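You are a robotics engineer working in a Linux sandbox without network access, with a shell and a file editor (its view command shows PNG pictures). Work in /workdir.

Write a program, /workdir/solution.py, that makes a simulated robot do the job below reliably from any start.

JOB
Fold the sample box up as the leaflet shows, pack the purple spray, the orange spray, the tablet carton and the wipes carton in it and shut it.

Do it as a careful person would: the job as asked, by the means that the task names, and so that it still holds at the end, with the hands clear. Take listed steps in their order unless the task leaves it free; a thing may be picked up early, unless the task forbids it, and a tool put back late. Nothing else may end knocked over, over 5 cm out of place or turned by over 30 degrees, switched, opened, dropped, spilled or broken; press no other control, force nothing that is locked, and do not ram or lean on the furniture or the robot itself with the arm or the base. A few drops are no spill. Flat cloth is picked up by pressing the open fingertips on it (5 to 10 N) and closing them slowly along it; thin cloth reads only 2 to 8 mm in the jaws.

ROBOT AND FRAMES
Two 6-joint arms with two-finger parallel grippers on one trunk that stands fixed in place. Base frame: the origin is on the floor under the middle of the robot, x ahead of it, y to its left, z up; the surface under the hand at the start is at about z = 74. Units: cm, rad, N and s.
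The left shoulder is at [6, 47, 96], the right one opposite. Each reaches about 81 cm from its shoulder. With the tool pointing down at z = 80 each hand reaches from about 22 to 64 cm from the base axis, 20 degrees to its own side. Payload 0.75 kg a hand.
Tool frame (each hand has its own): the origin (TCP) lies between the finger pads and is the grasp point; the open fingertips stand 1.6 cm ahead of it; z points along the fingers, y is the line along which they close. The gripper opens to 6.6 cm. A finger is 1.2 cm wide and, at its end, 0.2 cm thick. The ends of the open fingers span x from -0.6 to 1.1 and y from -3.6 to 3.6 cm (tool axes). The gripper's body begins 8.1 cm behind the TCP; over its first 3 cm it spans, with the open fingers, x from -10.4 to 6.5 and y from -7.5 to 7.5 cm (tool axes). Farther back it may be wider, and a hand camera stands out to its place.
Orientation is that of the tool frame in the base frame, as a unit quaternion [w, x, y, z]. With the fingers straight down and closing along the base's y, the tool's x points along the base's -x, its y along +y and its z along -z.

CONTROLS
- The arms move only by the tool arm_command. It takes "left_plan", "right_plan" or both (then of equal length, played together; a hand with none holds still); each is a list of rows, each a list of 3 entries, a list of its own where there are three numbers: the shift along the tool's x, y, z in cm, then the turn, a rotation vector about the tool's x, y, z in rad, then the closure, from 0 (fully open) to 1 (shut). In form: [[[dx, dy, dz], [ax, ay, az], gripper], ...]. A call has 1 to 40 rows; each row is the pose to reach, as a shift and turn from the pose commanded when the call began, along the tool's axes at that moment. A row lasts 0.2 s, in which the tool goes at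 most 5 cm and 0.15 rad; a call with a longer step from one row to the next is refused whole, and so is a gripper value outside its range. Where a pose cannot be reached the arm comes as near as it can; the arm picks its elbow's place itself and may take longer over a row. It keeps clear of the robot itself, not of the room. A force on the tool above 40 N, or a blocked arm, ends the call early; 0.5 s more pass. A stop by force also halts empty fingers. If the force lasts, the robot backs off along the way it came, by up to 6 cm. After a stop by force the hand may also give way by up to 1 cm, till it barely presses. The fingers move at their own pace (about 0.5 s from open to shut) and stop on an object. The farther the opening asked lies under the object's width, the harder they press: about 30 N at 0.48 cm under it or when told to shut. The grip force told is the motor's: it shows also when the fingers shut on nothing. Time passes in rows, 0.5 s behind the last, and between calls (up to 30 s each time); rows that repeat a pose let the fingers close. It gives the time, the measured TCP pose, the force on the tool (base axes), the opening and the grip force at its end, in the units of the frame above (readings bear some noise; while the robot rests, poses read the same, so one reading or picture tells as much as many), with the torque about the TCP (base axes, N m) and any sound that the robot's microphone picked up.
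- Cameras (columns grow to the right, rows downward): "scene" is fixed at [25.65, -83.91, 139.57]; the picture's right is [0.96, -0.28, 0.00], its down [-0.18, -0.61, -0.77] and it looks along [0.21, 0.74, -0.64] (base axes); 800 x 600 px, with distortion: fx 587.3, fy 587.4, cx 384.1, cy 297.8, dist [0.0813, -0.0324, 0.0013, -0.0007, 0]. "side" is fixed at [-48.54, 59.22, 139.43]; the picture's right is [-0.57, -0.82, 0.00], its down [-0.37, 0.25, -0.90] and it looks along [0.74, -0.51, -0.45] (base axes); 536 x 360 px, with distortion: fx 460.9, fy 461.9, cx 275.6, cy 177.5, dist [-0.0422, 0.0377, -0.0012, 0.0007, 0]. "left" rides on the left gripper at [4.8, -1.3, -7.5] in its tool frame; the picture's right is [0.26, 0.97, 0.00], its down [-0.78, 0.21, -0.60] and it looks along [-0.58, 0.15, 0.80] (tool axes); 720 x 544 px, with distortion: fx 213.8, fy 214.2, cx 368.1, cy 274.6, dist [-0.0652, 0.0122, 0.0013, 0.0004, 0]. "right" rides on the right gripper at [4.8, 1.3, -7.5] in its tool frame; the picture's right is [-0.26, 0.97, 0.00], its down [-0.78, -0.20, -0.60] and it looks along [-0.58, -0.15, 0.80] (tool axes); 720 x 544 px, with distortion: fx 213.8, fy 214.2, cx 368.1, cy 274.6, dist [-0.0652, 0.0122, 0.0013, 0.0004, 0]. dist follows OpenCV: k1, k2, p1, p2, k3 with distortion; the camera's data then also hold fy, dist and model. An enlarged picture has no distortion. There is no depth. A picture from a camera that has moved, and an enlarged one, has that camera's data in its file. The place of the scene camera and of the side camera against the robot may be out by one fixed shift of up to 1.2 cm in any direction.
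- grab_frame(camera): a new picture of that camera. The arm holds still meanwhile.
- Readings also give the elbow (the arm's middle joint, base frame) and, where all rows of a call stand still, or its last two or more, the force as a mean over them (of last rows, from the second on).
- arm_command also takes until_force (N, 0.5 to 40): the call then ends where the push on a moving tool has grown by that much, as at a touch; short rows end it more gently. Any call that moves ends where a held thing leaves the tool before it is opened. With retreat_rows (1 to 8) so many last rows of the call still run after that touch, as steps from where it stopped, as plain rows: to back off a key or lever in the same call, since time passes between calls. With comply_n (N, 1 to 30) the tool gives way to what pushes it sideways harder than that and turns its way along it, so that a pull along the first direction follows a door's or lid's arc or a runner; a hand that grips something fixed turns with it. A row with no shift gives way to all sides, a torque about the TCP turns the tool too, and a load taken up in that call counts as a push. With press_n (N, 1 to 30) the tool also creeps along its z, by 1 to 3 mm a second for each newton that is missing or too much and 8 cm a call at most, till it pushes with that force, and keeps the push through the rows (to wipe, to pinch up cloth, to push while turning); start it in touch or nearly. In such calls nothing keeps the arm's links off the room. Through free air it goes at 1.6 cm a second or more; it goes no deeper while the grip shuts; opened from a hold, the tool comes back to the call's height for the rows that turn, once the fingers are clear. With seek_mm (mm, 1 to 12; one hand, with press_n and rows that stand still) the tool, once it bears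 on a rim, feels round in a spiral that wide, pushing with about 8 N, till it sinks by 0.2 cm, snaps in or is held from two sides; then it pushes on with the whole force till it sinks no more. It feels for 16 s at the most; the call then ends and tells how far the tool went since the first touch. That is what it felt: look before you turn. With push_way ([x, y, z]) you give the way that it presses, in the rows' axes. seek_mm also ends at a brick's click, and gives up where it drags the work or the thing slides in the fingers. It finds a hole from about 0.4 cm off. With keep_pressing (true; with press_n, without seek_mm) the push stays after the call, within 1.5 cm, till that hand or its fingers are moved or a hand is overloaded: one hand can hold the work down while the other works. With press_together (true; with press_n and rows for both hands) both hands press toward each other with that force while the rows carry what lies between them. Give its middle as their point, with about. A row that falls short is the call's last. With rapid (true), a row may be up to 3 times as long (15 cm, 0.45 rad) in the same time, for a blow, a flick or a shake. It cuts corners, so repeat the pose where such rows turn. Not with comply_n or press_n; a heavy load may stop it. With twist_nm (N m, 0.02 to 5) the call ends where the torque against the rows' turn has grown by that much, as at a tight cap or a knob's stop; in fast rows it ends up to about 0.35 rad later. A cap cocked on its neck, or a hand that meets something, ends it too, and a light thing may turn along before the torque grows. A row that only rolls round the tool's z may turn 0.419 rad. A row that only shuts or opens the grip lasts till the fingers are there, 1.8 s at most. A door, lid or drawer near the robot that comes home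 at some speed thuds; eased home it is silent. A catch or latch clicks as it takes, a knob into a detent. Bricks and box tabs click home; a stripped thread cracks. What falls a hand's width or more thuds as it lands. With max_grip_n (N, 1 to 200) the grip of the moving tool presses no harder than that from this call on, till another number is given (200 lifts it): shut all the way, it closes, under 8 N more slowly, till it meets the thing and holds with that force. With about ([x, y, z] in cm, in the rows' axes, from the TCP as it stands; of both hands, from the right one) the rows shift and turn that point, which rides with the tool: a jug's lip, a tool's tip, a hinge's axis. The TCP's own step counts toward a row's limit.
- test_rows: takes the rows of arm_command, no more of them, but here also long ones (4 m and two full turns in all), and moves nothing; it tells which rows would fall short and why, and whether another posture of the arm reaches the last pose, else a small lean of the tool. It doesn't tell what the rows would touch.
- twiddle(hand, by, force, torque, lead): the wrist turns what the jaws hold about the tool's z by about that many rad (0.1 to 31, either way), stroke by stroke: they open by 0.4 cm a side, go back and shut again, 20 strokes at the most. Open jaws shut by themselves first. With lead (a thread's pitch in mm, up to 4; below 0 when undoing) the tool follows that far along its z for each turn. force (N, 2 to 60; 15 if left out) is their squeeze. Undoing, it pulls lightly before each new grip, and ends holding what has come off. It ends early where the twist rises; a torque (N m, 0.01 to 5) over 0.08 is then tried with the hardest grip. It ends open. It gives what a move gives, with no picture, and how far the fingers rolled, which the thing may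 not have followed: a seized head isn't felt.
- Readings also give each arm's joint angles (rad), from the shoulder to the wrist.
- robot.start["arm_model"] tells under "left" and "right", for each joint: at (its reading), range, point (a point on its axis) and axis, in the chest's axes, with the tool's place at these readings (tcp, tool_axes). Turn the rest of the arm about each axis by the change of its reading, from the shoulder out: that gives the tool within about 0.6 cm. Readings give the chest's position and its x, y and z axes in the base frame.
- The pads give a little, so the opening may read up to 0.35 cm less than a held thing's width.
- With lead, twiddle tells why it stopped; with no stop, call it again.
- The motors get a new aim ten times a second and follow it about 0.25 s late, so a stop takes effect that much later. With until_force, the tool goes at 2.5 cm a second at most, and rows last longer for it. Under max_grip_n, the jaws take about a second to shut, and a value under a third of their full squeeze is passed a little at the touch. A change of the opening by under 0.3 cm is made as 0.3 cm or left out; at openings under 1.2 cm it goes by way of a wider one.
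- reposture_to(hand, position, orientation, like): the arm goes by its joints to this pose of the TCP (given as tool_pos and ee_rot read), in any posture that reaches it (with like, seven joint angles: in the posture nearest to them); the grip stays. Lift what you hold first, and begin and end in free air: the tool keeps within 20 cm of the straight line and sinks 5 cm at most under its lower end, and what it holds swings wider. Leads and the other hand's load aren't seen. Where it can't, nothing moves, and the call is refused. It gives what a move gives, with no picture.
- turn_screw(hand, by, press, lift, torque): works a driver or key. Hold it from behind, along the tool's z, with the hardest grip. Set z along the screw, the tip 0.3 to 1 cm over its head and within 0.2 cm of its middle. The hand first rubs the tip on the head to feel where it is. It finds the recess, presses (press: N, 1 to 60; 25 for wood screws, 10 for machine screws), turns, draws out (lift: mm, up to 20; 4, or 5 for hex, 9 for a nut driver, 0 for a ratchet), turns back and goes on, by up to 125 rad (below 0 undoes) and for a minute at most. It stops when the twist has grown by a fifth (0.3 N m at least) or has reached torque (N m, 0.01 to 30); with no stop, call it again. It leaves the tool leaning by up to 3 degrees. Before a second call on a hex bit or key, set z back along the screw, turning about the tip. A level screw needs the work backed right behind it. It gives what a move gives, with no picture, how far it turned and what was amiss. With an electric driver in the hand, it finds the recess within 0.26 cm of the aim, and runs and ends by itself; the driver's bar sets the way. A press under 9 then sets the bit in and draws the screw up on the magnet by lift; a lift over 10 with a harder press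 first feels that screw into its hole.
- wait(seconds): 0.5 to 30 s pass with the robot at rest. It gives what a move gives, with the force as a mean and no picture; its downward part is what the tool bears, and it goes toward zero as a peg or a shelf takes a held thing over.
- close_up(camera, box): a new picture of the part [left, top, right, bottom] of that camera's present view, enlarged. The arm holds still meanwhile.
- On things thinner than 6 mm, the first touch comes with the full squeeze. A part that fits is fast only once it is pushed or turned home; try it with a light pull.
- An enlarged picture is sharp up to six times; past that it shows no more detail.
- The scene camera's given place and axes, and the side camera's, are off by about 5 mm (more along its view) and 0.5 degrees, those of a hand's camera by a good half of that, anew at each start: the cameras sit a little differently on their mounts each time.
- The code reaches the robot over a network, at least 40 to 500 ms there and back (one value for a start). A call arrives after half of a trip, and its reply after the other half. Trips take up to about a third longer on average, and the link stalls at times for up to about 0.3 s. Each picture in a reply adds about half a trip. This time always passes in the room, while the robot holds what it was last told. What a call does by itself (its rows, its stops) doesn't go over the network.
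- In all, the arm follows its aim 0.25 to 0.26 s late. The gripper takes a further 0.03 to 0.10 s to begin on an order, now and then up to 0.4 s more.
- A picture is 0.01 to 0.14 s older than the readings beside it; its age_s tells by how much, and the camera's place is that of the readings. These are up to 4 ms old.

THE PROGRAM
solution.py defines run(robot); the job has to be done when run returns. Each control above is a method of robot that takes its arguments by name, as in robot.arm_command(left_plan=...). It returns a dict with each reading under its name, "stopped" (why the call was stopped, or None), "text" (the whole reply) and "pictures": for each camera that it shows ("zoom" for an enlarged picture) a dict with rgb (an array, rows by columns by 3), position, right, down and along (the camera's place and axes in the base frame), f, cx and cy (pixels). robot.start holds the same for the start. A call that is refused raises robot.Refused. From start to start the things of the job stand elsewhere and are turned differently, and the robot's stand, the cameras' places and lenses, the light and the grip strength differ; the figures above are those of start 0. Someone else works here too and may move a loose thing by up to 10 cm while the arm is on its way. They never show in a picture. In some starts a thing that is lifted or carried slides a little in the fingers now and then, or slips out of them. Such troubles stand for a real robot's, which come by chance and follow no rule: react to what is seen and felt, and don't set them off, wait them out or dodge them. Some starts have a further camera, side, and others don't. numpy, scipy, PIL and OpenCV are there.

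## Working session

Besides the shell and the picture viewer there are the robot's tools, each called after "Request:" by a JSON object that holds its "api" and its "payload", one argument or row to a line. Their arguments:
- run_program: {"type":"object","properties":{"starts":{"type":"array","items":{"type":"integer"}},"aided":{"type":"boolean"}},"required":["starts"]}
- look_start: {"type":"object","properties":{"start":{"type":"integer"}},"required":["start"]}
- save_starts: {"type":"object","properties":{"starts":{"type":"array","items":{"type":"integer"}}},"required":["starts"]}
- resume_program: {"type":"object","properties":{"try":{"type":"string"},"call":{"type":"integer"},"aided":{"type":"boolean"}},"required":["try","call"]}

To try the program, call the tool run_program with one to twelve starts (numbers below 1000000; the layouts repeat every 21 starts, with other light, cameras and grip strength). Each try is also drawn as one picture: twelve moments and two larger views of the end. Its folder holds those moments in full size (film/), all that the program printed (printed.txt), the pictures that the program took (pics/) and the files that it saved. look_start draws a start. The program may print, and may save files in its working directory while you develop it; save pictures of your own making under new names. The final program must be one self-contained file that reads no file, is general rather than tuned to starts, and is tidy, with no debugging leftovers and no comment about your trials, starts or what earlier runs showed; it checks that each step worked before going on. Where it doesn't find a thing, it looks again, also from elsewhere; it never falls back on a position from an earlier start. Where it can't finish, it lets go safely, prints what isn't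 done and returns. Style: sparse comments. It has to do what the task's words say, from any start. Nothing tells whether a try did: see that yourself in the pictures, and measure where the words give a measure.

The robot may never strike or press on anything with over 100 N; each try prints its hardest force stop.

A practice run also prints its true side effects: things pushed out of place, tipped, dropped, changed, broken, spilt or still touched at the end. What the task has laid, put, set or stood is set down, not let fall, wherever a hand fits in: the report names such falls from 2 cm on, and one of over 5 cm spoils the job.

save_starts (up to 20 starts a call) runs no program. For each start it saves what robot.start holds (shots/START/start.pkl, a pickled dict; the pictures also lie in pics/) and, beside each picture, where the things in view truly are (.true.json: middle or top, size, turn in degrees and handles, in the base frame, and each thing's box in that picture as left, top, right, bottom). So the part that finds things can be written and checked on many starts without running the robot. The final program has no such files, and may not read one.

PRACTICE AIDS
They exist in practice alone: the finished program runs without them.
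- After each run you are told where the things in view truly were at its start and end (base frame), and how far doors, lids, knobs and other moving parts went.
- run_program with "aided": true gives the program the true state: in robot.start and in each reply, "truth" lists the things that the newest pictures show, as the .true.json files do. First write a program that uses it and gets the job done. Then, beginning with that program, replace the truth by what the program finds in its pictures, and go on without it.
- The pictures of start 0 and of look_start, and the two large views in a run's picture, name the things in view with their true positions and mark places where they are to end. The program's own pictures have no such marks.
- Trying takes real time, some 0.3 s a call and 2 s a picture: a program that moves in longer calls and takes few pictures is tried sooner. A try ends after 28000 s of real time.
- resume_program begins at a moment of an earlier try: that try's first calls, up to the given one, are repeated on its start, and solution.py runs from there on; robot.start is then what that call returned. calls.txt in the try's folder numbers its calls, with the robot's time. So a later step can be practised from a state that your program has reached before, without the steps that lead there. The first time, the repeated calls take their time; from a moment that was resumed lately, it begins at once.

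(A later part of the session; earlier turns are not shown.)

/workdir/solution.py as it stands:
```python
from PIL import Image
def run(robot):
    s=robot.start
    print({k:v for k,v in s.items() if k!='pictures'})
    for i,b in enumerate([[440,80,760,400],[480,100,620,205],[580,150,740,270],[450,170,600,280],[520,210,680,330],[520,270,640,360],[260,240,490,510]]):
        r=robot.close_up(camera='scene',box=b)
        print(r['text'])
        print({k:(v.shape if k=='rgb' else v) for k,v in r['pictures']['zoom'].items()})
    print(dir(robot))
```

View /workdir/runs/002_start0/pics/001_zoom.png

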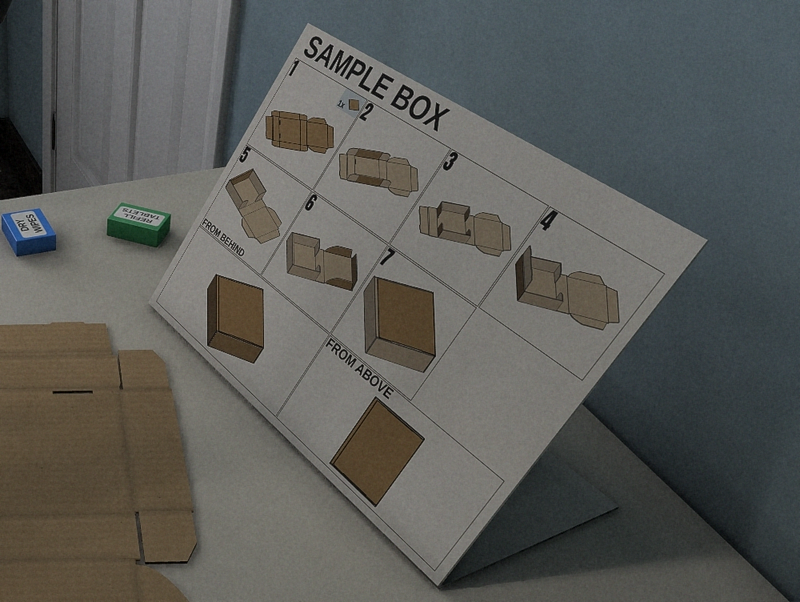

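View /workdir/runs/002_start0/pics/002_zoom.png

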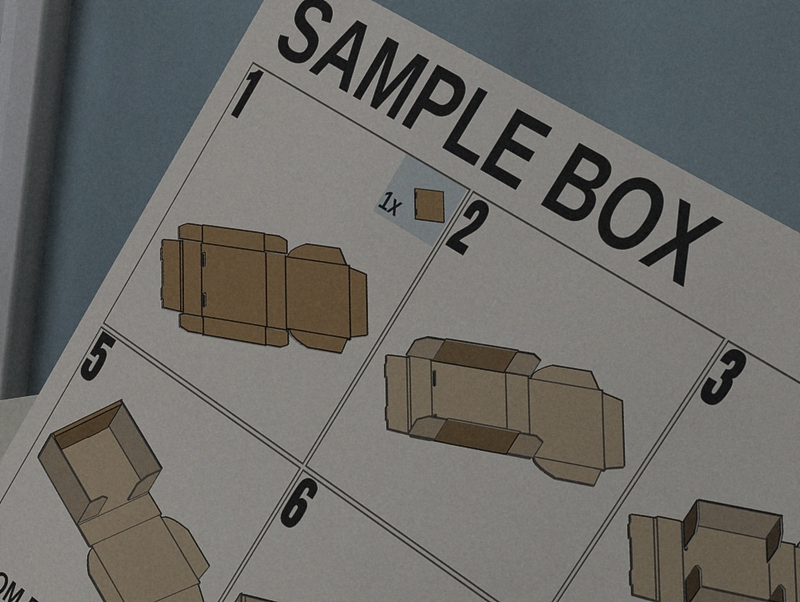

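View /workdir/runs/002_start0/pics/003_zoom.png

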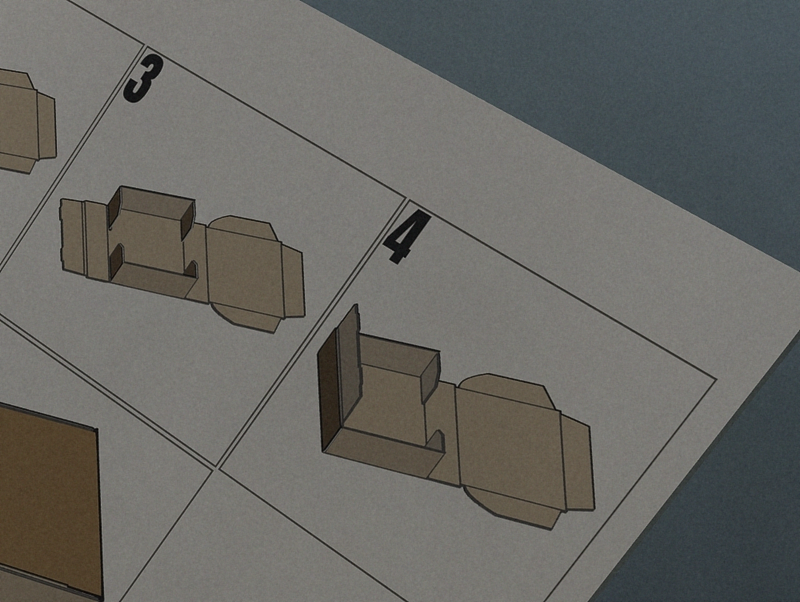

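View /workdir/runs/002_start0/pics/004_zoom.png

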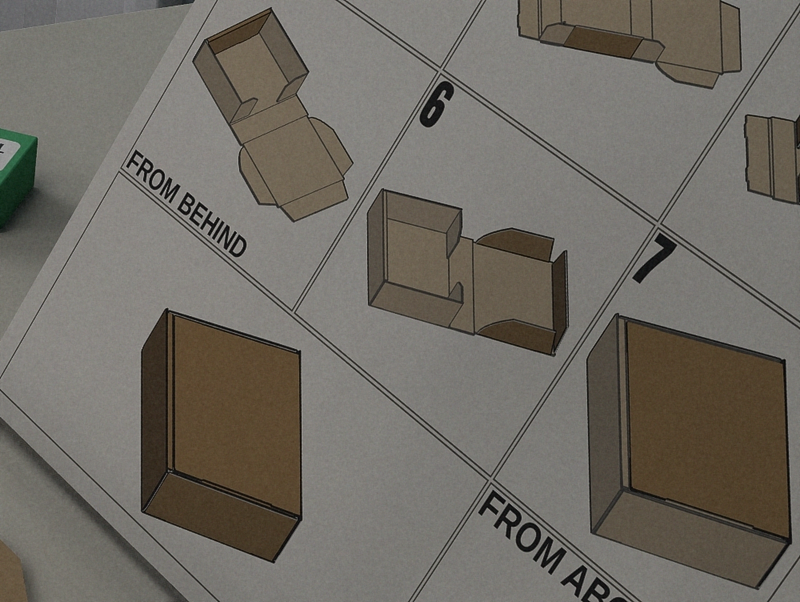

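View /workdir/runs/002_start0/pics/005_zoom.png

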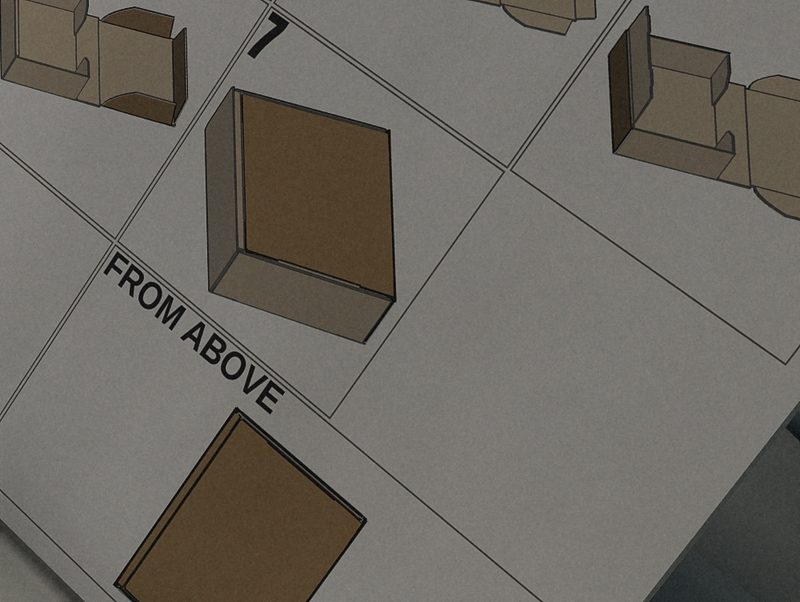

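View /workdir/runs/002_start0/pics/007_zoom.png

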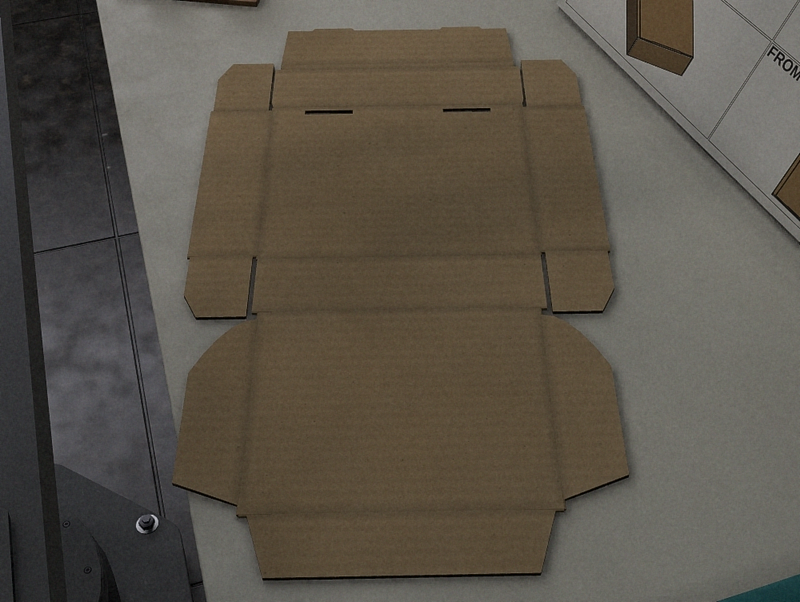

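```bash
cd /workdir; mkdir -p tmp; cat > tools_montage.py <<'E'
import sys,cv2,numpy as np
def montage(files,out,cols=4,w=400,labels=None):
    ims=[]
    for i,f in enumerate(files):
        im=cv2.imread(f) if isinstance(f,str) else f
        h=int(w*0.75)
        im=cv2.resize(im,(w,h),interpolation=cv2.INTER_AREA)
        lab=labels[i] if labels else (f.split('/')[-1] if isinstance(f,str) else str(i))
        cv2.putText(im,lab,(3,14),0,0.45,(0,255,255),1)
        ims.append(im)
    while len(ims)%cols: ims.append(np.zeros_like(ims[0]))
    cv2.imwrite(out,np.vstack([np.hstack(ims[i:i+cols]) for i in range(0,len(ims),cols)]))
if __name__=='__main__':
    montage(sys.argv[4:],sys.argv[1],int(sys.argv[2]),int(sys.argv[3]))
E
python3 -c "
from tools_montage import *
montage([f'shots/{i}/pics/000_scene.png' for i in range(20)],'tmp/m.png',5,400,[str(i) for i in range(20)])
import pickle,json
for i in range(20):
    s=pickle.load(open(f'shots/{i}/start.pkl','rb'))
    T={}
    for c in ['scene','left','right','side']:
        try:
            for t in json.load(open(f'shots/{i}/pics/000_{c}.true.json'))['things']: T[t['name']]=t
        except FileNotFoundError: pass
    b=T['sample box']
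    print(i,list(s['pictures']),s['pictures']['scene']['position'],s['left_tool_pos'],s['right_tool_pos'],s['chest position'],s['arm_model']['left']['point'][1])
    print('   box',b['centre'],b['size'],b['yaw'],[ (n[:6],T[n]['centre'],T[n]['yaw'],T[n]['size']) for n in ['purple spray','orange spray','tablet carton','wipes carton'] if n in T], [n for n in T if not n.startswith('sample') and n not in ['purple spray','orange spray','tablet carton','wipes carton','bottle rest']])
"
```

```text
0 ['scene', 'right', 'left', 'side'] [ 25.65 -83.91 139.57] [35.73, 21.84, 106.41] [32.74, -13.53, 102.47] [-0.01, 0.03, 96.01] [6.0, 47.0, 0.0]
   box [43.4, -14.5, 74.1] [19.3, 16.3, 0.3] 165.0 [('purple', [31.5, 19.7, 76.1], -25.0, [3.1, 3.1, 11.6]), ('orange', [37.3, 17.0, 76.1], -25.0, [3.1, 3.1, 11.6]), ('tablet', [66.2, 16.3, 75.1], 137.0, [6.0, 4.0, 2.2]), ('wipes ', [54.1, 18.5, 75.0], 91.0, [6.0, 4.5, 2.0])] []
1 ['scene', 'right', 'left', 'side'] [-11.1  -83.28 172.27] [43.67, 35.18, 105.12] [28.83, -3.0, 101.2] [-0.0, -0.0, 96.01] [6.0, 47.0, 0.0]
   box [42.3, -7.9, 74.1] [19.3, 16.3, 0.3] 175.0 [('purple', [39.8, 23.9, 76.1], -171.0, [3.1, 3.1, 11.6]), ('orange', [33.5, 22.9, 76.1], -171.0, [3.1, 3.1, 11.6]), ('tablet', [49.4, 17.5, 75.1], -111.0, [6.0, 4.0, 2.2]), ('wipes ', [59.1, 27.5, 75.0], -99.0, [6.0, 4.5, 2.0])] []
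2 ['scene', 'right', 'left', 'side'] [ 15.12 -66.55 138.58] [38.19, 28.73, 105.25] [34.42, -8.25, 96.64] [0.01, -0.0, 95.98] [6.0, 47.0, 0.0]
   box [44.7, -5.1, 74.1] [19.3, 16.3, 0.3] -178.0 [('purple', [37.3, 22.3, 76.1], -3.0, [3.1, 3.1, 11.6]), ('orange', [43.7, 21.9, 76.1], -3.0, [3.1, 3.1, 11.6]), ('tablet', [63.2, 12.3, 75.1], 94.0, [6.0, 4.0, 2.2]), ('wipes ', [63.1, 21.2, 75.0], 13.0, [6.0, 4.5, 2.0])] []
3 ['scene', 'right', 'left', 'side'] [ 29.98  61.62 132.64] [32.6, 13.8, 99.86] [32.91, -12.97, 98.79] [0.01, 0.0, 95.99] [6.0, 47.0, 0.0]
   box [44.8, -18.3, 74.1] [19.3, 16.3, 0.3] -178.0 [('purple', [40.4, 10.7, 76.1], 85.0, [3.1, 3.1, 11.6]), ('orange', [41.0, 17.0, 76.1], 85.0, [3.1, 3.1, 11.6]), ('tablet', [56.7, 2.7, 75.1], 110.0, [6.0, 4.0, 2.2]), ('wipes ', [61.8, 14.6, 75.0], -139.0, [6.0, 4.5, 2.0])] []
4 ['scene', 'right', 'left', 'side'] [  2.47 -89.7  218.3 ] [40.34, 36.91, 97.12] [35.13, -3.77, 97.14] [-0.01, -0.0, 96.0] [6.0, 47.0, 0.0]
   box [45.1, -3.2, 74.1] [19.3, 16.3, 0.3] 171.0 [('purple', [39.0, 26.3, 76.1], -76.0, [3.1, 3.1, 11.6]), ('orange', [40.5, 20.1, 76.1], -76.0, [3.1, 3.1, 11.6]), ('tablet', [53.6, 25.3, 75.1], 130.0, [6.0, 4.0, 2.2]), ('wipes ', [66.6, 21.7, 75.0], -146.0, [6.0, 4.5, 2.0])] []
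5 ['scene', 'right', 'left', 'side'] [ 23.83 -70.9  189.03] [40.57, 28.06, 103.14] [34.73, -6.62, 97.79] [0.01, -0.01, 95.99] [6.0, 47.0, 0.0]
   box [46.2, -2.8, 74.1] [19.3, 16.3, 0.3] -158.0 [('purple', [41.0, 25.5, 76.1], -8.0, [3.1, 3.1, 11.6]), ('orange', [47.3, 24.6, 76.1], -8.0, [3.1, 3.1, 11.6]), ('tablet', [70.6, 25.2, 75.1], -24.0, [6.0, 4.0, 2.2]), ('wipes ', [60.8, 16.8, 75.0], -103.0, [6.0, 4.5, 2.0])] []
6 ['scene', 'right', 'left', 'side'] [ 22.71 -84.83 183.61] [39.0, 31.9, 103.71] [28.81, -3.1, 107.47] [-0.01, 0.0, 96.0] [6.0, 47.0, 0.0]
   box [47.9, -7.4, 74.1] [19.3, 16.3, 0.3] -165.0 [('purple', [39.1, 17.7, 76.1], 92.0, [3.1, 3.1, 11.6]), ('orange', [38.9, 24.1, 76.1], 92.0, [3.1, 3.1, 11.6]), ('tablet', [71.8, 23.4, 75.1], 26.0, [6.0, 4.0, 2.2]), ('wipes ', [59.1, 24.7, 75.0], 72.0, [6.0, 4.5, 2.0])] []
7 ['scene', 'right', 'left', 'side'] [ 37.5   92.56 173.79] [35.78, 30.33, 99.03] [35.21, -3.68, 102.17] [-0.01, -0.02, 96.0] [6.0, 47.0, 0.0]
   box [42.3, -9.8, 74.1] [19.3, 16.3, 0.3] -173.0 [('purple', [33.7, 25.0, 76.1], -65.0, [3.1, 3.1, 11.6]), ('orange', [36.3, 19.2, 76.1], -65.0, [3.1, 3.1, 11.6]), ('tablet', [48.7, 27.0, 75.1], -71.0, [6.0, 4.0, 2.2]), ('wipes ', [53.9, 17.4, 75.0], -116.0, [6.0, 4.5, 2.0])] []
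8 ['scene', 'right', 'left', 'side'] [ -48.53 -149.25  224.54] [35.85, 21.6, 102.69] [35.06, -4.95, 102.24] [-0.01, -0.0, 95.99] [6.0, 47.0, 0.0]
   box [44.4, -7.2, 74.1] [19.3, 16.3, 0.3] 161.0 [('purple', [40.3, 26.4, 76.1], -87.0, [3.1, 3.1, 11.6]), ('orange', [40.6, 20.0, 76.1], -87.0, [3.1, 3.1, 11.6]), ('tablet', [56.6, 18.7, 75.1], -26.0, [6.0, 4.0, 2.2]), ('wipes ', [66.6, 26.8, 75.0], -105.0, [6.0, 4.5, 2.0])] []
9 ['scene', 'right', 'left', 'side'] [ 25.55 -65.87 155.84] [33.16, 25.52, 102.94] [28.08, -7.29, 106.76] [0.0, 0.0, 95.99] [6.0, 47.0, 0.0]
   box [38.3, -8.9, 74.1] [19.3, 16.3, 0.3] 176.0 [('purple', [27.6, 26.2, 76.1], -92.0, [3.1, 3.1, 11.6]), ('orange', [27.4, 19.8, 76.1], -92.0, [3.1, 3.1, 11.6]), ('tablet', [50.3, 14.1, 75.1], 4.0, [6.0, 4.0, 2.2]), ('wipes ', [51.7, 25.2, 75.0], 37.0, [6.0, 4.5, 2.0])] []
10 ['scene', 'right', 'left', 'side'] [  0.27  37.06 156.87] [40.86, 24.43, 100.28] [34.88, -6.12, 102.0] [0.01, -0.01, 96.0] [6.0, 47.0, 0.0]
   box [43.9, -9.6, 74.1] [19.3, 16.3, 0.3] -155.0 [('purple', [37.1, 20.3, 76.1], -131.0, [3.1, 3.1, 11.6]), ('orange', [32.9, 15.5, 76.1], -131.0, [3.1, 3.1, 11.6]), ('tablet', [48.6, 20.0, 75.1], -77.0, [6.0, 4.0, 2.2]), ('wipes ', [62.6, 18.4, 75.0], -163.0, [6.0, 4.5, 2.0])] []
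11 ['scene', 'right', 'left', 'side'] [ 14.68 -70.58 146.29] [36.83, 19.86, 97.8] [28.53, -5.25, 104.46] [-0.01, 0.01, 95.99] [6.0, 47.0, 0.0]
   box [46.0, -11.4, 74.1] [19.3, 16.3, 0.3] -154.0 [('purple', [35.3, 20.0, 76.1], -87.0, [3.1, 3.1, 11.6]), ('orange', [35.6, 13.6, 76.1], -87.0, [3.1, 3.1, 11.6]), ('tablet', [48.8, 21.5, 75.1], 118.0, [6.0, 4.0, 2.2]), ('wipes ', [57.4, 19.8, 75.0], 63.0, [6.0, 4.5, 2.0])] []
12 ['scene', 'right', 'left', 'side'] [  19.   -106.93  166.48] [37.29, 18.93, 99.72] [33.37, -11.76, 102.35] [0.0, -0.0, 95.99] [6.0, 47.0, 0.0]
   box [43.3, -13.0, 74.1] [19.3, 16.3, 0.3] -166.0 [('purple', [35.7, 20.6, 76.1], -85.0, [3.1, 3.1, 11.6]), ('orange', [36.2, 14.2, 76.1], -85.0, [3.1, 3.1, 11.6]), ('tablet', [55.4, 9.3, 75.1], 5.0, [6.0, 4.0, 2.2]), ('wipes ', [59.6, 18.5, 75.0], -99.0, [6.0, 4.5, 2.0])] []
13 ['scene', 'right', 'left', 'side'] [  4.07  46.4  155.08] [37.63, 30.84, 100.98] [35.0, -5.45, 98.0] [0.01, 0.0, 95.99] [6.0, 47.0, 0.0]
   box [43.4, -9.1, 74.1] [19.3, 16.3, 0.3] 153.0 [('purple', [37.7, 17.5, 76.1], 176.0, [3.1, 3.1, 11.6]), ('orange', [31.3, 18.0, 76.1], 176.0, [3.1, 3.1, 11.6]), ('tablet', [47.1, 15.8, 75.1], -169.0, [6.0, 4.0, 2.2]), ('wipes ', [61.3, 20.8, 75.0], -108.0, [6.0, 4.5, 2.0])] []
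14 ['scene', 'right', 'left', 'side'] [ 22.23 -71.39 162.09] [37.04, 19.47, 102.62] [32.6, -13.79, 102.4] [-0.01, -0.0, 96.0] [6.0, 47.0, 0.0]
   box [41.8, -18.6, 74.1] [19.3, 16.3, 0.3] 169.0 [('purple', [37.3, 20.3, 76.1], -114.0, [3.1, 3.1, 11.6]), ('orange', [34.7, 14.4, 76.1], -114.0, [3.1, 3.1, 11.6]), ('tablet', [51.3, 12.2, 75.1], 44.0, [6.0, 4.0, 2.2]), ('wipes ', [63.4, 20.3, 75.0], -109.0, [6.0, 4.5, 2.0])] []
15 ['scene', 'right', 'left', 'side'] [ 13.71 100.39 152.74] [35.37, 30.77, 104.75] [29.02, -0.68, 105.24] [-0.01, -0.02, 96.0] [6.0, 47.0, 0.0]
   box [35.9, -3.9, 74.1] [19.3, 16.3, 0.3] 152.0 [('purple', [28.4, 19.5, 76.1], 67.0, [3.1, 3.1, 11.6]), ('orange', [30.9, 25.3, 76.1], 67.0, [3.1, 3.1, 11.6]), ('tablet', [44.0, 26.9, 75.1], -106.0, [6.0, 4.0, 2.2]), ('wipes ', [55.6, 18.9, 75.0], 148.0, [6.0, 4.5, 2.0])] []
16 ['scene', 'right', 'left', 'side'] [ 31.61 -63.22 153.24] [35.6, 21.93, 97.26] [35.19, -3.35, 99.05] [-0.0, 0.01, 96.0] [6.0, 47.0, 0.0]
   box [41.3, -4.1, 74.2] [19.3, 16.3, 0.3] 176.0 [('purple', [40.2, 25.5, 76.1], -78.0, [3.1, 3.1, 11.6]), ('orange', [41.5, 19.3, 76.1], -78.0, [3.1, 3.1, 11.6]), ('tablet', [54.9, 23.1, 75.1], -90.0, [6.0, 4.0, 2.2]), ('wipes ', [62.2, 25.2, 75.0], 104.0, [6.0, 4.5, 2.0])] []
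17 ['scene', 'right', 'left', 'side'] [ 16.02  63.   136.75] [32.22, 14.78, 102.02] [33.82, -10.51, 103.27] [-0.0, -0.0, 95.99] [6.0, 47.0, 0.0]
   box [39.9, -8.4, 74.1] [19.3, 16.3, 0.3] 154.0 [('purple', [42.1, 19.0, 76.1], -166.0, [3.1, 3.1, 11.6]), ('orange', [35.9, 17.4, 76.1], -166.0, [3.1, 3.1, 11.6]), ('tablet', [52.0, 14.8, 75.1], 7.0, [6.0, 4.0, 2.2]), ('wipes ', [63.8, 11.3, 75.0], 54.0, [6.0, 4.5, 2.0])] []
18 ['scene', 'right', 'left', 'side'] [ 26.48 -75.01 136.27] [44.72, 36.67, 98.94] [28.38, -6.17, 105.43] [0.01, -0.0, 96.0] [6.0, 47.0, 0.0]
   box [45.5, -5.3, 74.1] [19.3, 16.3, 0.3] -169.0 [('purple', [29.4, 26.4, 76.1], -77.0, [3.1, 3.1, 11.6]), ('orange', [30.8, 20.2, 76.1], -77.0, [3.1, 3.1, 11.6]), ('tablet', [41.7, 27.6, 75.1], -73.0, [6.0, 4.0, 2.2]), ('wipes ', [49.8, 25.7, 75.0], 24.0, [6.0, 4.5, 2.0])] []
19 ['scene', 'right', 'left', 'side'] [-14.6   40.41 149.12] [36.67, 28.47, 107.09] [34.75, -6.72, 98.39] [0.0, -0.0, 95.99] [6.0, 47.0, 0.0]
   box [35.3, -6.8, 74.1] [19.3, 16.3, 0.3] -149.0 [('purple', [33.6, 24.0, 76.1], 180.0, [3.1, 3.1, 11.6]), ('orange', [27.2, 24.0, 76.1], 180.0, [3.1, 3.1, 11.6]), ('tablet', [59.2, 17.9, 75.1], 53.0, [6.0, 4.0, 2.2]), ('wipes ', [46.8, 19.6, 75.0], 164.0, [6.0, 4.5, 2.0])] []
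```

View /workdir/tmp/m.png

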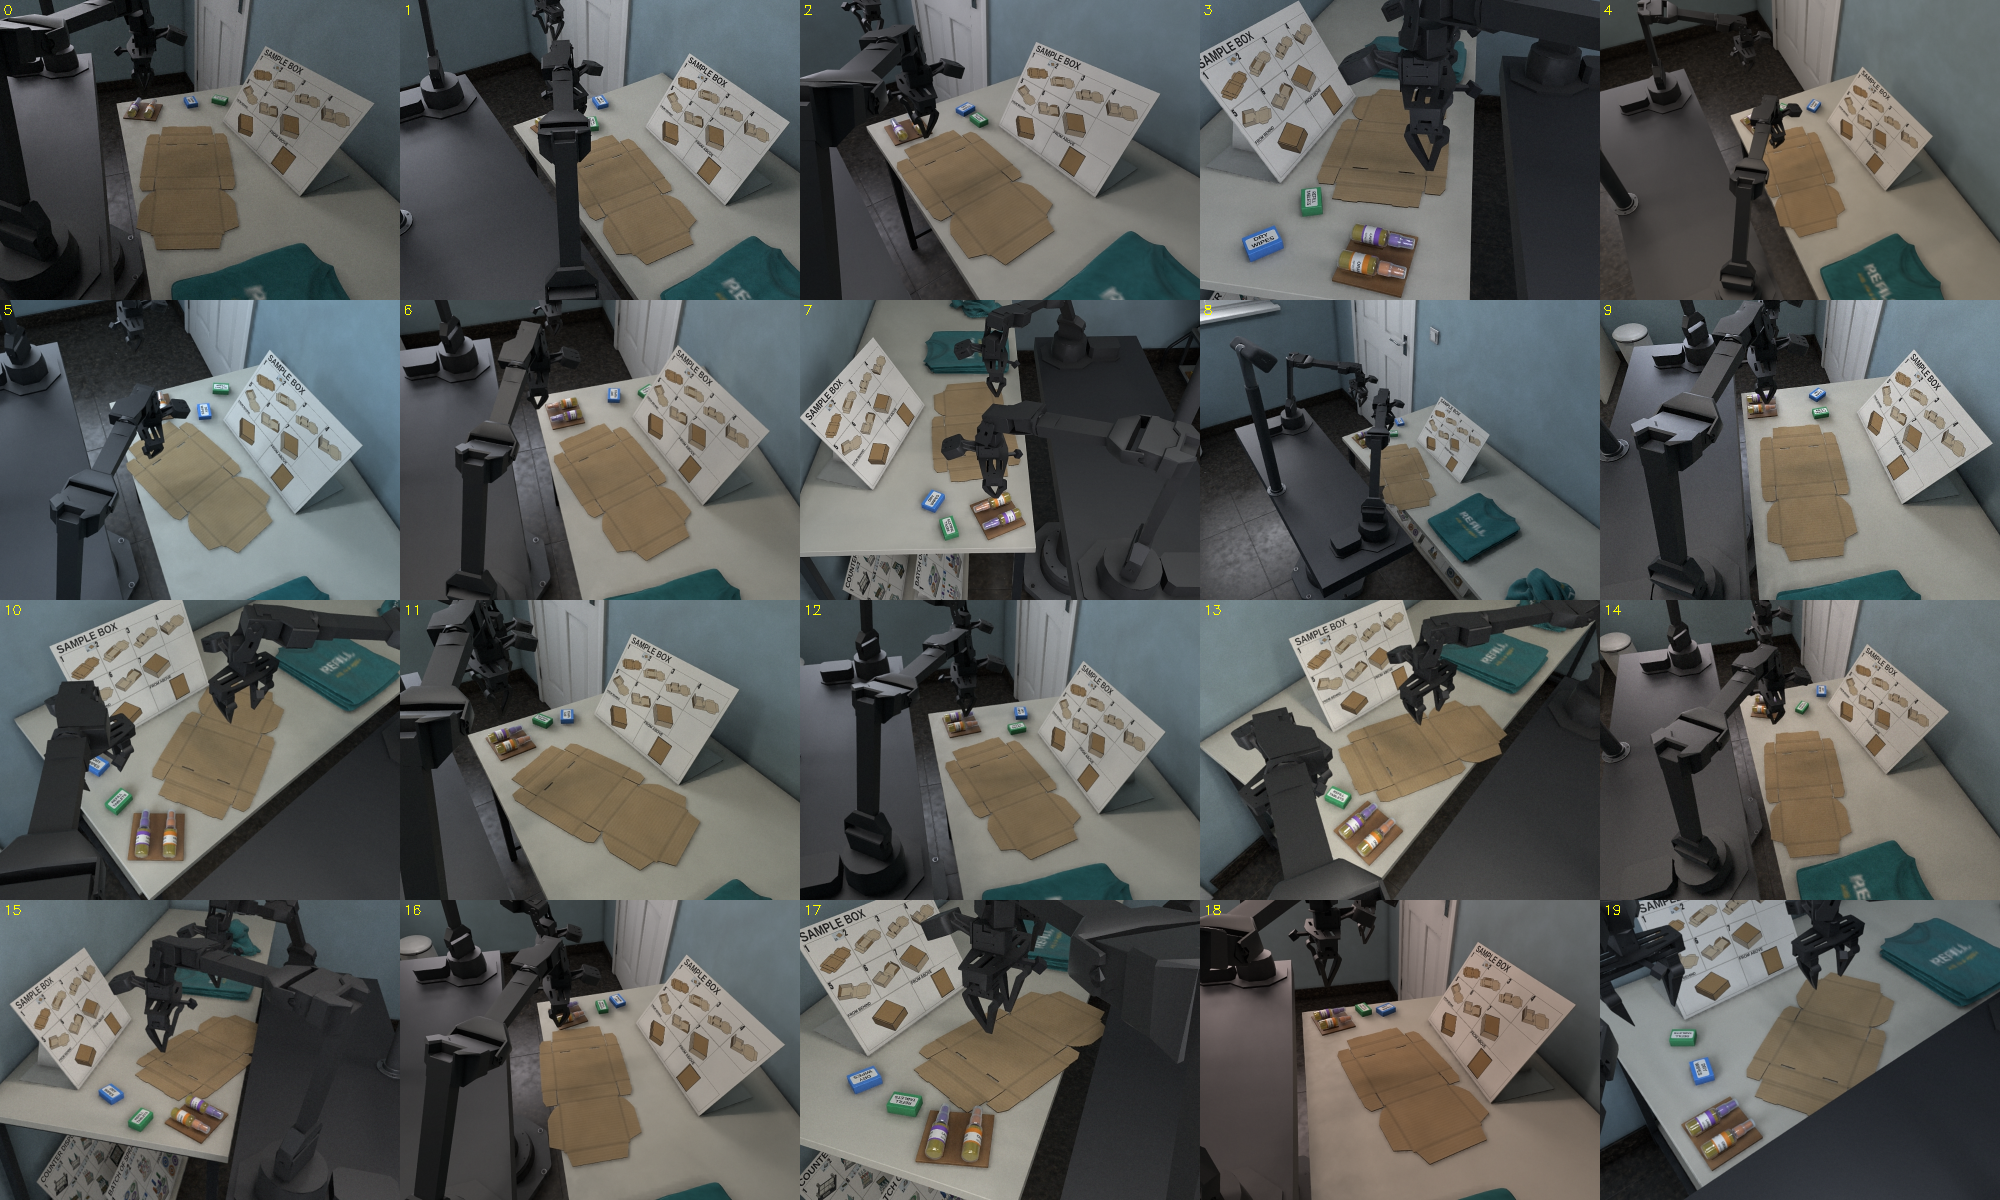

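```bash
cd /workdir; cat > tmp/geo.py <<'E'
import pickle,json,numpy as np,collections
D=collections.defaultdict(list)
for i in range(20):
    T={}
    for c in ['scene','left','right','side']:
        for t in json.load(open(f'shots/{i}/pics/000_{c}.true.json'))['things']: T[t['name']]=t
    b=T['sample box'];a=np.radians(b['yaw']-180);c=np.array(b['centre'])
    R=np.array([[np.cos(a),-np.sin(a),0],[np.sin(a),np.cos(a),0],[0,0,1]])
    for n,t in T.items():
        if n.startswith('sample box '):
            for k in ['centre','pivot','top']:
                if k in t: D[n,k].append((np.array(t[k])-c)@R)
            if 'handles' in t: D[n,'handle'].append((np.array(t['handles'][0])-c)@R)
    print(i,b['yaw'],[(n[:6],((np.array(T[n]['centre'])-c)@R).round(1)[:2].tolist()) for n in ['purple spray','orange spray','tablet carton','wipes carton','bottle rest'] if n in T])
for k,v in sorted(D.items()): print(k,len(v),np.mean(v,0).round(2),np.std(v,0).round(2))
E
python3 tmp/geo.py
```

```text
0 165.0 [('purple', [-20.3, 30.0]), ('orange', [-14.0, 28.8]), ('tablet', [14.1, 35.7]), ('wipes ', [1.8, 34.6]), ('bottle', [-17.3, 29.3])]
1 175.0 [('purple', [-5.3, 31.5]), ('orange', [-11.5, 29.9]), ('tablet', [4.9, 25.9]), ('wipes ', [13.7, 36.7]), ('bottle', [-8.3, 30.7])]
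2 -178.0 [('purple', [-6.4, 27.6]), ('orange', [-0.1, 27.0]), ('tablet', [19.1, 16.7]), ('wipes ', [19.3, 25.6])]
3 -178.0 [('purple', [-3.4, 29.1]), ('orange', [-2.6, 35.4]), ('tablet', [12.6, 20.6]), ('wipes ', [18.1, 32.3]), ('bottle', [-2.9, 32.2])]
4 171.0 [('purple', [-10.6, 28.2]), ('orange', [-8.2, 22.3]), ('tablet', [3.9, 29.5]), ('wipes ', [17.3, 28.0]), ('bottle', [-9.5, 25.2])]
5 -158.0 [('purple', [5.8, 28.2]), ('orange', [11.3, 25.0]), ('tablet', [33.1, 16.8]), ('wipes ', [20.9, 12.7]), ('bottle', [8.5, 26.6])]
6 -165.0 [('purple', [-2.0, 26.5]), ('orange', [-0.5, 32.8]), ('tablet', [31.1, 23.6]), ('wipes ', [19.1, 28.1]), ('bottle', [-1.2, 29.6])]
7 -173.0 [('purple', [-4.3, 35.6]), ('orange', [-2.4, 29.5]), ('tablet', [10.8, 35.7]), ('wipes ', [14.8, 25.6]), ('bottle', [-3.5, 32.6])]
8 161.0 [('purple', [-14.8, 30.4]), ('orange', [-12.4, 24.5]), ('tablet', [3.1, 28.5]), ('wipes ', [9.9, 39.4]), ('bottle', [-13.6, 27.3])]
9 176.0 [('purple', [-13.1, 34.3]), ('orange', [-12.9, 27.9]), ('tablet', [10.4, 23.8]), ('wipes ', [11.0, 35.0]), ('bottle', [-13.1, 31.1])]
10 -155.0 [('purple', [6.5, 30.0]), ('orange', [0.6, 27.4]), ('tablet', [16.8, 24.8]), ('wipes ', [28.8, 17.5]), ('bottle', [3.5, 28.8])]
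11 -154.0 [('purple', [4.1, 32.9]), ('orange', [1.6, 27.0]), ('tablet', [16.9, 28.3]), ('wipes ', [23.9, 23.0]), ('bottle', [2.8, 30.0])]
12 -166.0 [('purple', [0.8, 34.4]), ('orange', [-0.3, 28.1]), ('tablet', [17.1, 18.7]), ('wipes ', [23.4, 26.6]), ('bottle', [0.2, 31.3])]
13 153.0 [('purple', [-17.2, 21.1]), ('orange', [-23.1, 18.7]), ('tablet', [-8.0, 23.9]), ('wipes ', [2.4, 34.8]), ('bottle', [-20.1, 19.9])]
14 169.0 [('purple', [-11.8, 37.3]), ('orange', [-13.3, 31.0]), ('tablet', [3.4, 32.0]), ('wipes ', [13.8, 42.3]), ('bottle', [-12.7, 34.2])]
15 152.0 [('purple', [-17.6, 17.1]), ('orange', [-18.1, 23.4]), ('tablet', [-7.3, 31.0]), ('wipes ', [6.7, 29.4]), ('bottle', [-17.8, 20.2])]
16 176.0 [('purple', [-3.2, 29.5]), ('orange', [-1.4, 23.4]), ('tablet', [11.7, 28.1]), ('wipes ', [18.8, 30.7]), ('bottle', [-2.3, 26.4])]
17 154.0 [('purple', [-10.0, 25.6]), ('orange', [-14.9, 21.4]), ('tablet', [0.7, 26.2]), ('wipes ', [12.8, 28.2]), ('bottle', [-12.5, 23.6])]
18 -169.0 [('purple', [-9.8, 34.2]), ('orange', [-9.6, 27.8]), ('tablet', [2.5, 33.0]), ('wipes ', [10.1, 29.6]), ('bottle', [-9.8, 31.0])]
19 -149.0 [('purple', [14.4, 27.3]), ('orange', [8.9, 30.6]), ('tablet', [33.2, 8.9]), ('wipes ', [23.5, 16.7])]
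('sample box back wall', 'centre') 20 [ 0.000e+00 -1.059e+01 -1.000e-02] [0.07 0.04 0.02]
('sample box back wall', 'pivot') 20 [ 0.01 -8.18  0.  ] [0.07 0.04 0.  ]
('sample box front wall', 'centre') 20 [-2.000e-02  1.057e+01 -1.000e-02] [0.09 0.04 0.02]
('sample box front wall', 'pivot') 20 [-0.02  8.15  0.  ] [0.07 0.04 0.  ]
('sample box inner wall', 'centre') 20 [-1.0e-02  1.6e+01 -1.0e-02] [0.11 0.04 0.02]
('sample box inner wall', 'handle') 20 [-2.000e-02  1.756e+01 -1.000e-02] [0.12 0.04 0.02]
('sample box inner wall', 'pivot') 20 [-3.000e-02  1.364e+01 -1.000e-02] [0.1  0.04 0.02]
('sample box inside', 'top') 20 [-0.01 -0.18  0.2 ] [0.05 0.05 0.02]
('sample box left back ear', 'centre') 1 [ 11.96 -10.57   0.  ] [0. 0. 0.]
('sample box left back ear', 'handle') 1 [ 11.   -12.56   0.  ] [0. 0. 0.]
('sample box left back ear', 'pivot') 1 [12.09 -7.85  0.  ] [0. 0. 0.]
('sample box left front ear', 'centre') 10 [12.04 10.74  0.  ] [0.08 0.07 0.  ]
('sample box left front ear', 'handle') 10 [11.08 13.02  0.  ] [0.11 0.07 0.  ]
('sample box left front ear', 'pivot') 10 [12.09  7.82  0.  ] [0.06 0.08 0.  ]
('sample box left side', 'centre') 15 [ 1.206e+01 -1.000e-02  0.000e+00] [0.04 0.07 0.  ]
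('sample box left side', 'pivot') 15 [ 9.64 -0.01  0.  ] [0.04 0.07 0.  ]
('sample box lid', 'centre') 5 [ 1.000e-02 -2.067e+01  0.000e+00] [0.13 0.03 0.  ]
('sample box lid', 'pivot') 5 [ 1.000e-02 -1.298e+01  0.000e+00] [0.06 0.02 0.  ]
('sample box right back ear', 'centre') 20 [-12.03 -10.53   0.  ] [0.07 0.09 0.  ]
('sample box right back ear', 'handle') 20 [-11.62 -12.59   0.  ] [0.07 0.1  0.  ]
('sample box right back ear', 'pivot') 20 [-12.12  -7.84   0.  ] [0.06 0.08 0.  ]
('sample box right front ear', 'centre') 20 [-1.207e+01  1.072e+01 -1.000e-02] [0.08 0.09 0.02]
('sample box right front ear', 'handle') 20 [-1.163e+01  1.300e+01 -1.000e-02] [0.1  0.09 0.02]
('sample box right front ear', 'pivot') 20 [-12.14   7.8    0.  ] [0.06 0.09 0.  ]
('sample box right lid wing', 'centre') 10 [-11.01 -20.98   0.  ] [0.1  0.08 0.  ]
('sample box right lid wing', 'handle') 10 [-12.36 -22.07   0.  ] [0.13 0.08 0.  ]
('sample box right lid wing', 'pivot') 10 [ -9.18 -20.65   0.  ] [0.11 0.07 0.  ]
('sample box right side', 'centre') 20 [-12.08  -0.03   0.  ] [0.04 0.09 0.  ]
('sample box right side', 'pivot') 20 [-9.66 -0.01  0.  ] [0.04 0.08 0.  ]
('sample box wall top', 'centre') 20 [-2.000e-02  1.332e+01 -1.000e-02] [0.1  0.04 0.02]
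('sample box wall top', 'pivot') 20 [-2.000e-02  1.295e+01 -1.000e-02] [0.09 0.04 0.02]
```

View /workdir/shots/3/pics/000_scene.png

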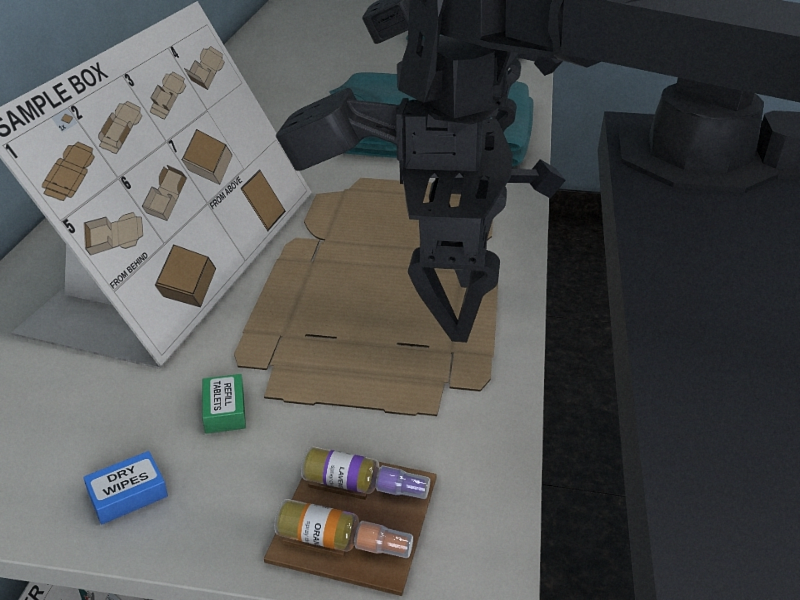

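View /workdir/runs/002_start0/film.png

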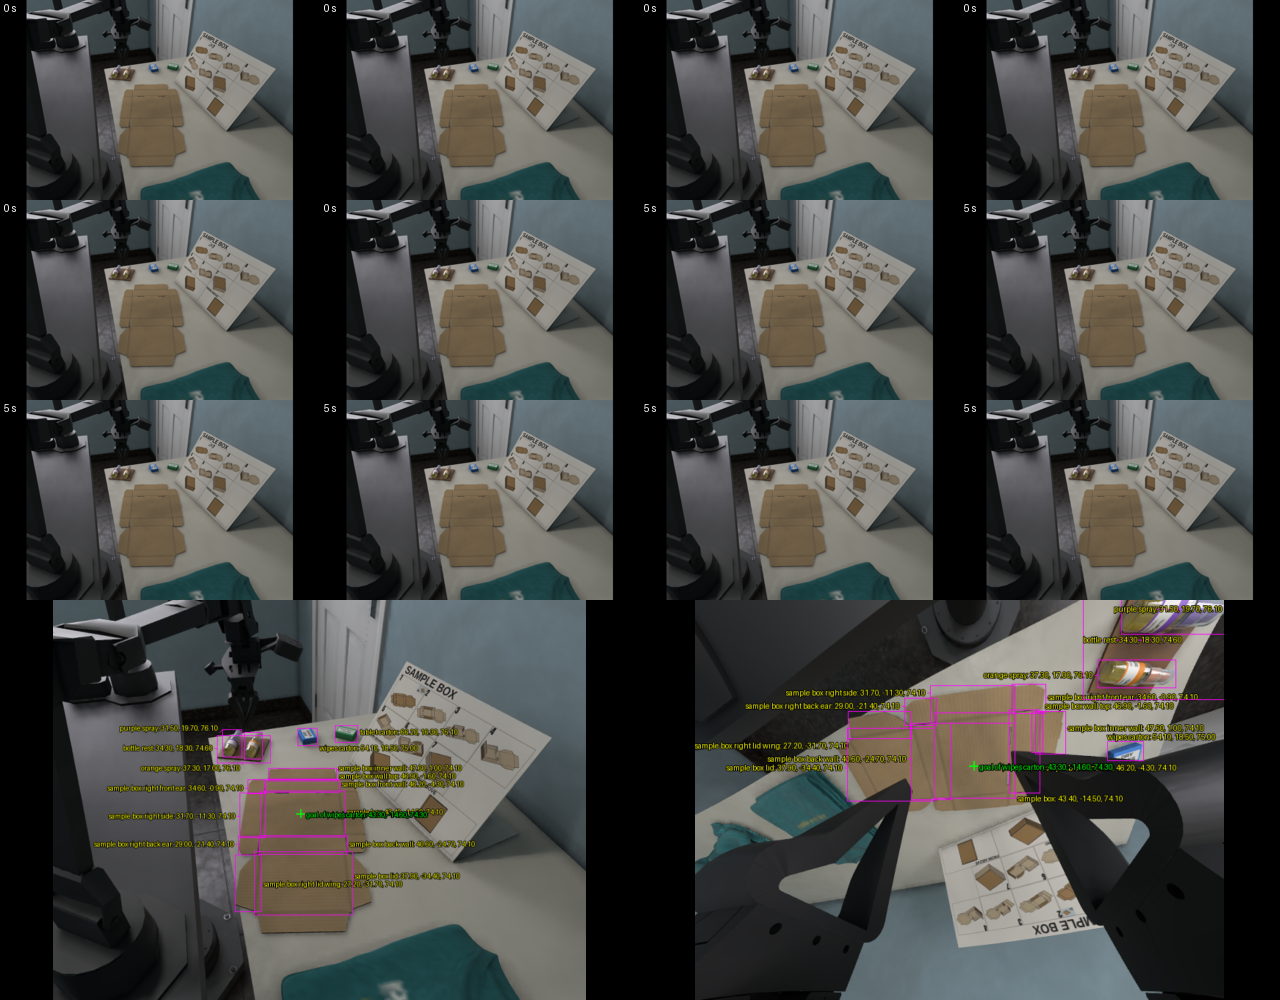

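```bash
mkdir -p /workdir/src /workdir/exp; cd /workdir
cat > exp/base.py <<'E'
import numpy as np, pickle
from scipy.spatial.transform import Rotation as Rot
np.set_printoptions(precision=2, suppress=True, linewidth=200)
def unit(v):
    v=np.asarray(v,float); return v/np.linalg.norm(v)
def quatR(q): return Rot.from_quat([q[1],q[2],q[3],q[0]]).as_matrix()
def rv(v): return Rot.from_rotvec(v).as_matrix()
def logR(R): return Rot.from_matrix(R).as_rotvec()
def Rz(d): return rv([0,0,np.radians(d)])
DOWN=np.diag([-1.,1,-1])
def frame(z,y):
    z=unit(z); y=np.asarray(y,float); y=unit(y-z*(y@z)); return np.column_stack([np.cross(y,z),y,z])
class Bot:
    def __init__(s,robot,cmd=None):
        s.r=robot; s.last=robot.start; s.log=[]
        s.cmd=cmd or {h:[np.array(s.last[h+'_tool_pos']),DOWN.copy(),0.0] for h in('left','right')}
    def pose(s,h): return np.array(s.last[h+'_tool_pos']),quatR(s.last[h+'_ee_rot'])
    def show(s,h,tag=''):
        p,R=s.pose(h); c=s.cmd[h]
        print(tag,h,'t',s.last['time_s'],'p',p,'dp',p-c[0],'dR',np.degrees(logR(R@c[1].T)),'F',s.last[h+'_force'],'open',s.last[h+'_opening'],s.last[h+'_finger_force'],'stop',s.last['stopped'])
    def rows(s,h,way,step,turn):
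        p,R,g=s.cmd[h]; out=[]
        for w in way:
            p1=p if w[0] is None else np.array(w[0],float); R1=R if w[1] is None else w[1]; g1=g if len(w)<3 or w[2] is None else w[2]
            a=logR(R.T@R1); n=max(1,int(np.ceil(max(np.linalg.norm(p1-p)/step,np.linalg.norm(a)/turn))))
            for i in range(1,n+1): out.append((p+(p1-p)*i/n,R@rv(a*i/n),g1))
            p,R,g=p1,R1,g1
        return out
    def go(s,step=3.0,turn=0.13,left=None,right=None,**kw):
        P={h:s.rows(h,w,step,turn) for h,w in(('left',left),('right',right)) if w}
        n=max(map(len,P.values()))
        for h in P: P[h]+=[P[h][-1]]*(n-len(P[h]))
        for i in range(0,n,40):
            a={}
            for h in P:
                p0,R0,_=s.cmd[h]
                a[h+'_plan']=[[(R0.T@(p-p0)).tolist(),logR(R0.T@R).tolist(),float(g)] for p,R,g in P[h][i:i+40]]
                s.cmd[h]=list(P[h][i:i+40][-1])
            s.last=s.r.arm_command(**a,**kw)
            s.log.append((pickle.loads(pickle.dumps(s.cmd)),{k:v for k,v in s.last.items() if k!='pictures'}))
            if s.last['stopped']: print('STOP',s.last['stopped']); break
        return s.last
def truth(rep): return {t['name']:t for t in rep.get('truth',[])}
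E
cat > build.sh <<'E'
#!/bin/bash
cat "$@" > /workdir/solution.py
E
chmod +x build.sh
cat > exp/e1.py <<'E'
def run(robot):
    b=Bot(robot); T=truth(robot.start)['sample box']; C=np.array(T['centre']); B=Rz(T['yaw']-180)
    W=lambda *v: C+B@np.array(v)
    b.go(left=[([30,35,105],None)])
    print(b.last['text']); print(list(b.last), list(b.last['pictures']))
    for i,(p,R) in enumerate([(W(0,0,12),B@DOWN),(W(0,0,20),B@frame([-.5,0,-1],[0,1,0])),(W(0,-20,15),B@frame([-.5,0,-1],[0,1,0])),(W(0,0,12),B@Rz(60)@DOWN),(W(0,0,12),B@Rz(-30)@DOWN)]):
        b.go(right=[(p,R)]); b.show('right')
        r=robot.grab_frame(camera='right')
        if i==0: print(r['text'],list(r))
        if i in(0,3,4):
            c=robot.start['pictures']['scene']; v=p+[0,0,5]-c['position']; u=c['cx']+c['f']*(v@c['right'])/(v@c['along']); w=c['cy']+c['f']*(v@c['down'])/(v@c['along'])
            robot.close_up(camera='scene',box=[int(u-90),int(w-68),int(u+90),int(w+68)])
    b.go(right=[(W(0,0,4),B@DOWN,1.0)]); b.show('right')
    robot.grab_frame(camera='right')
    for z in [3,2.5,2,1.5,1,0.5,0,-0.5,-1,0,1,2,3]:
        b.go(right=[(W(0,0,z),None)]); b.show('right',str(z))
    robot.grab_frame(camera='right')
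    pickle.dump(b.log,open('log.pkl','wb'))
E
./build.sh exp/base.py exp/e1.py
```

```text
(no output)
```

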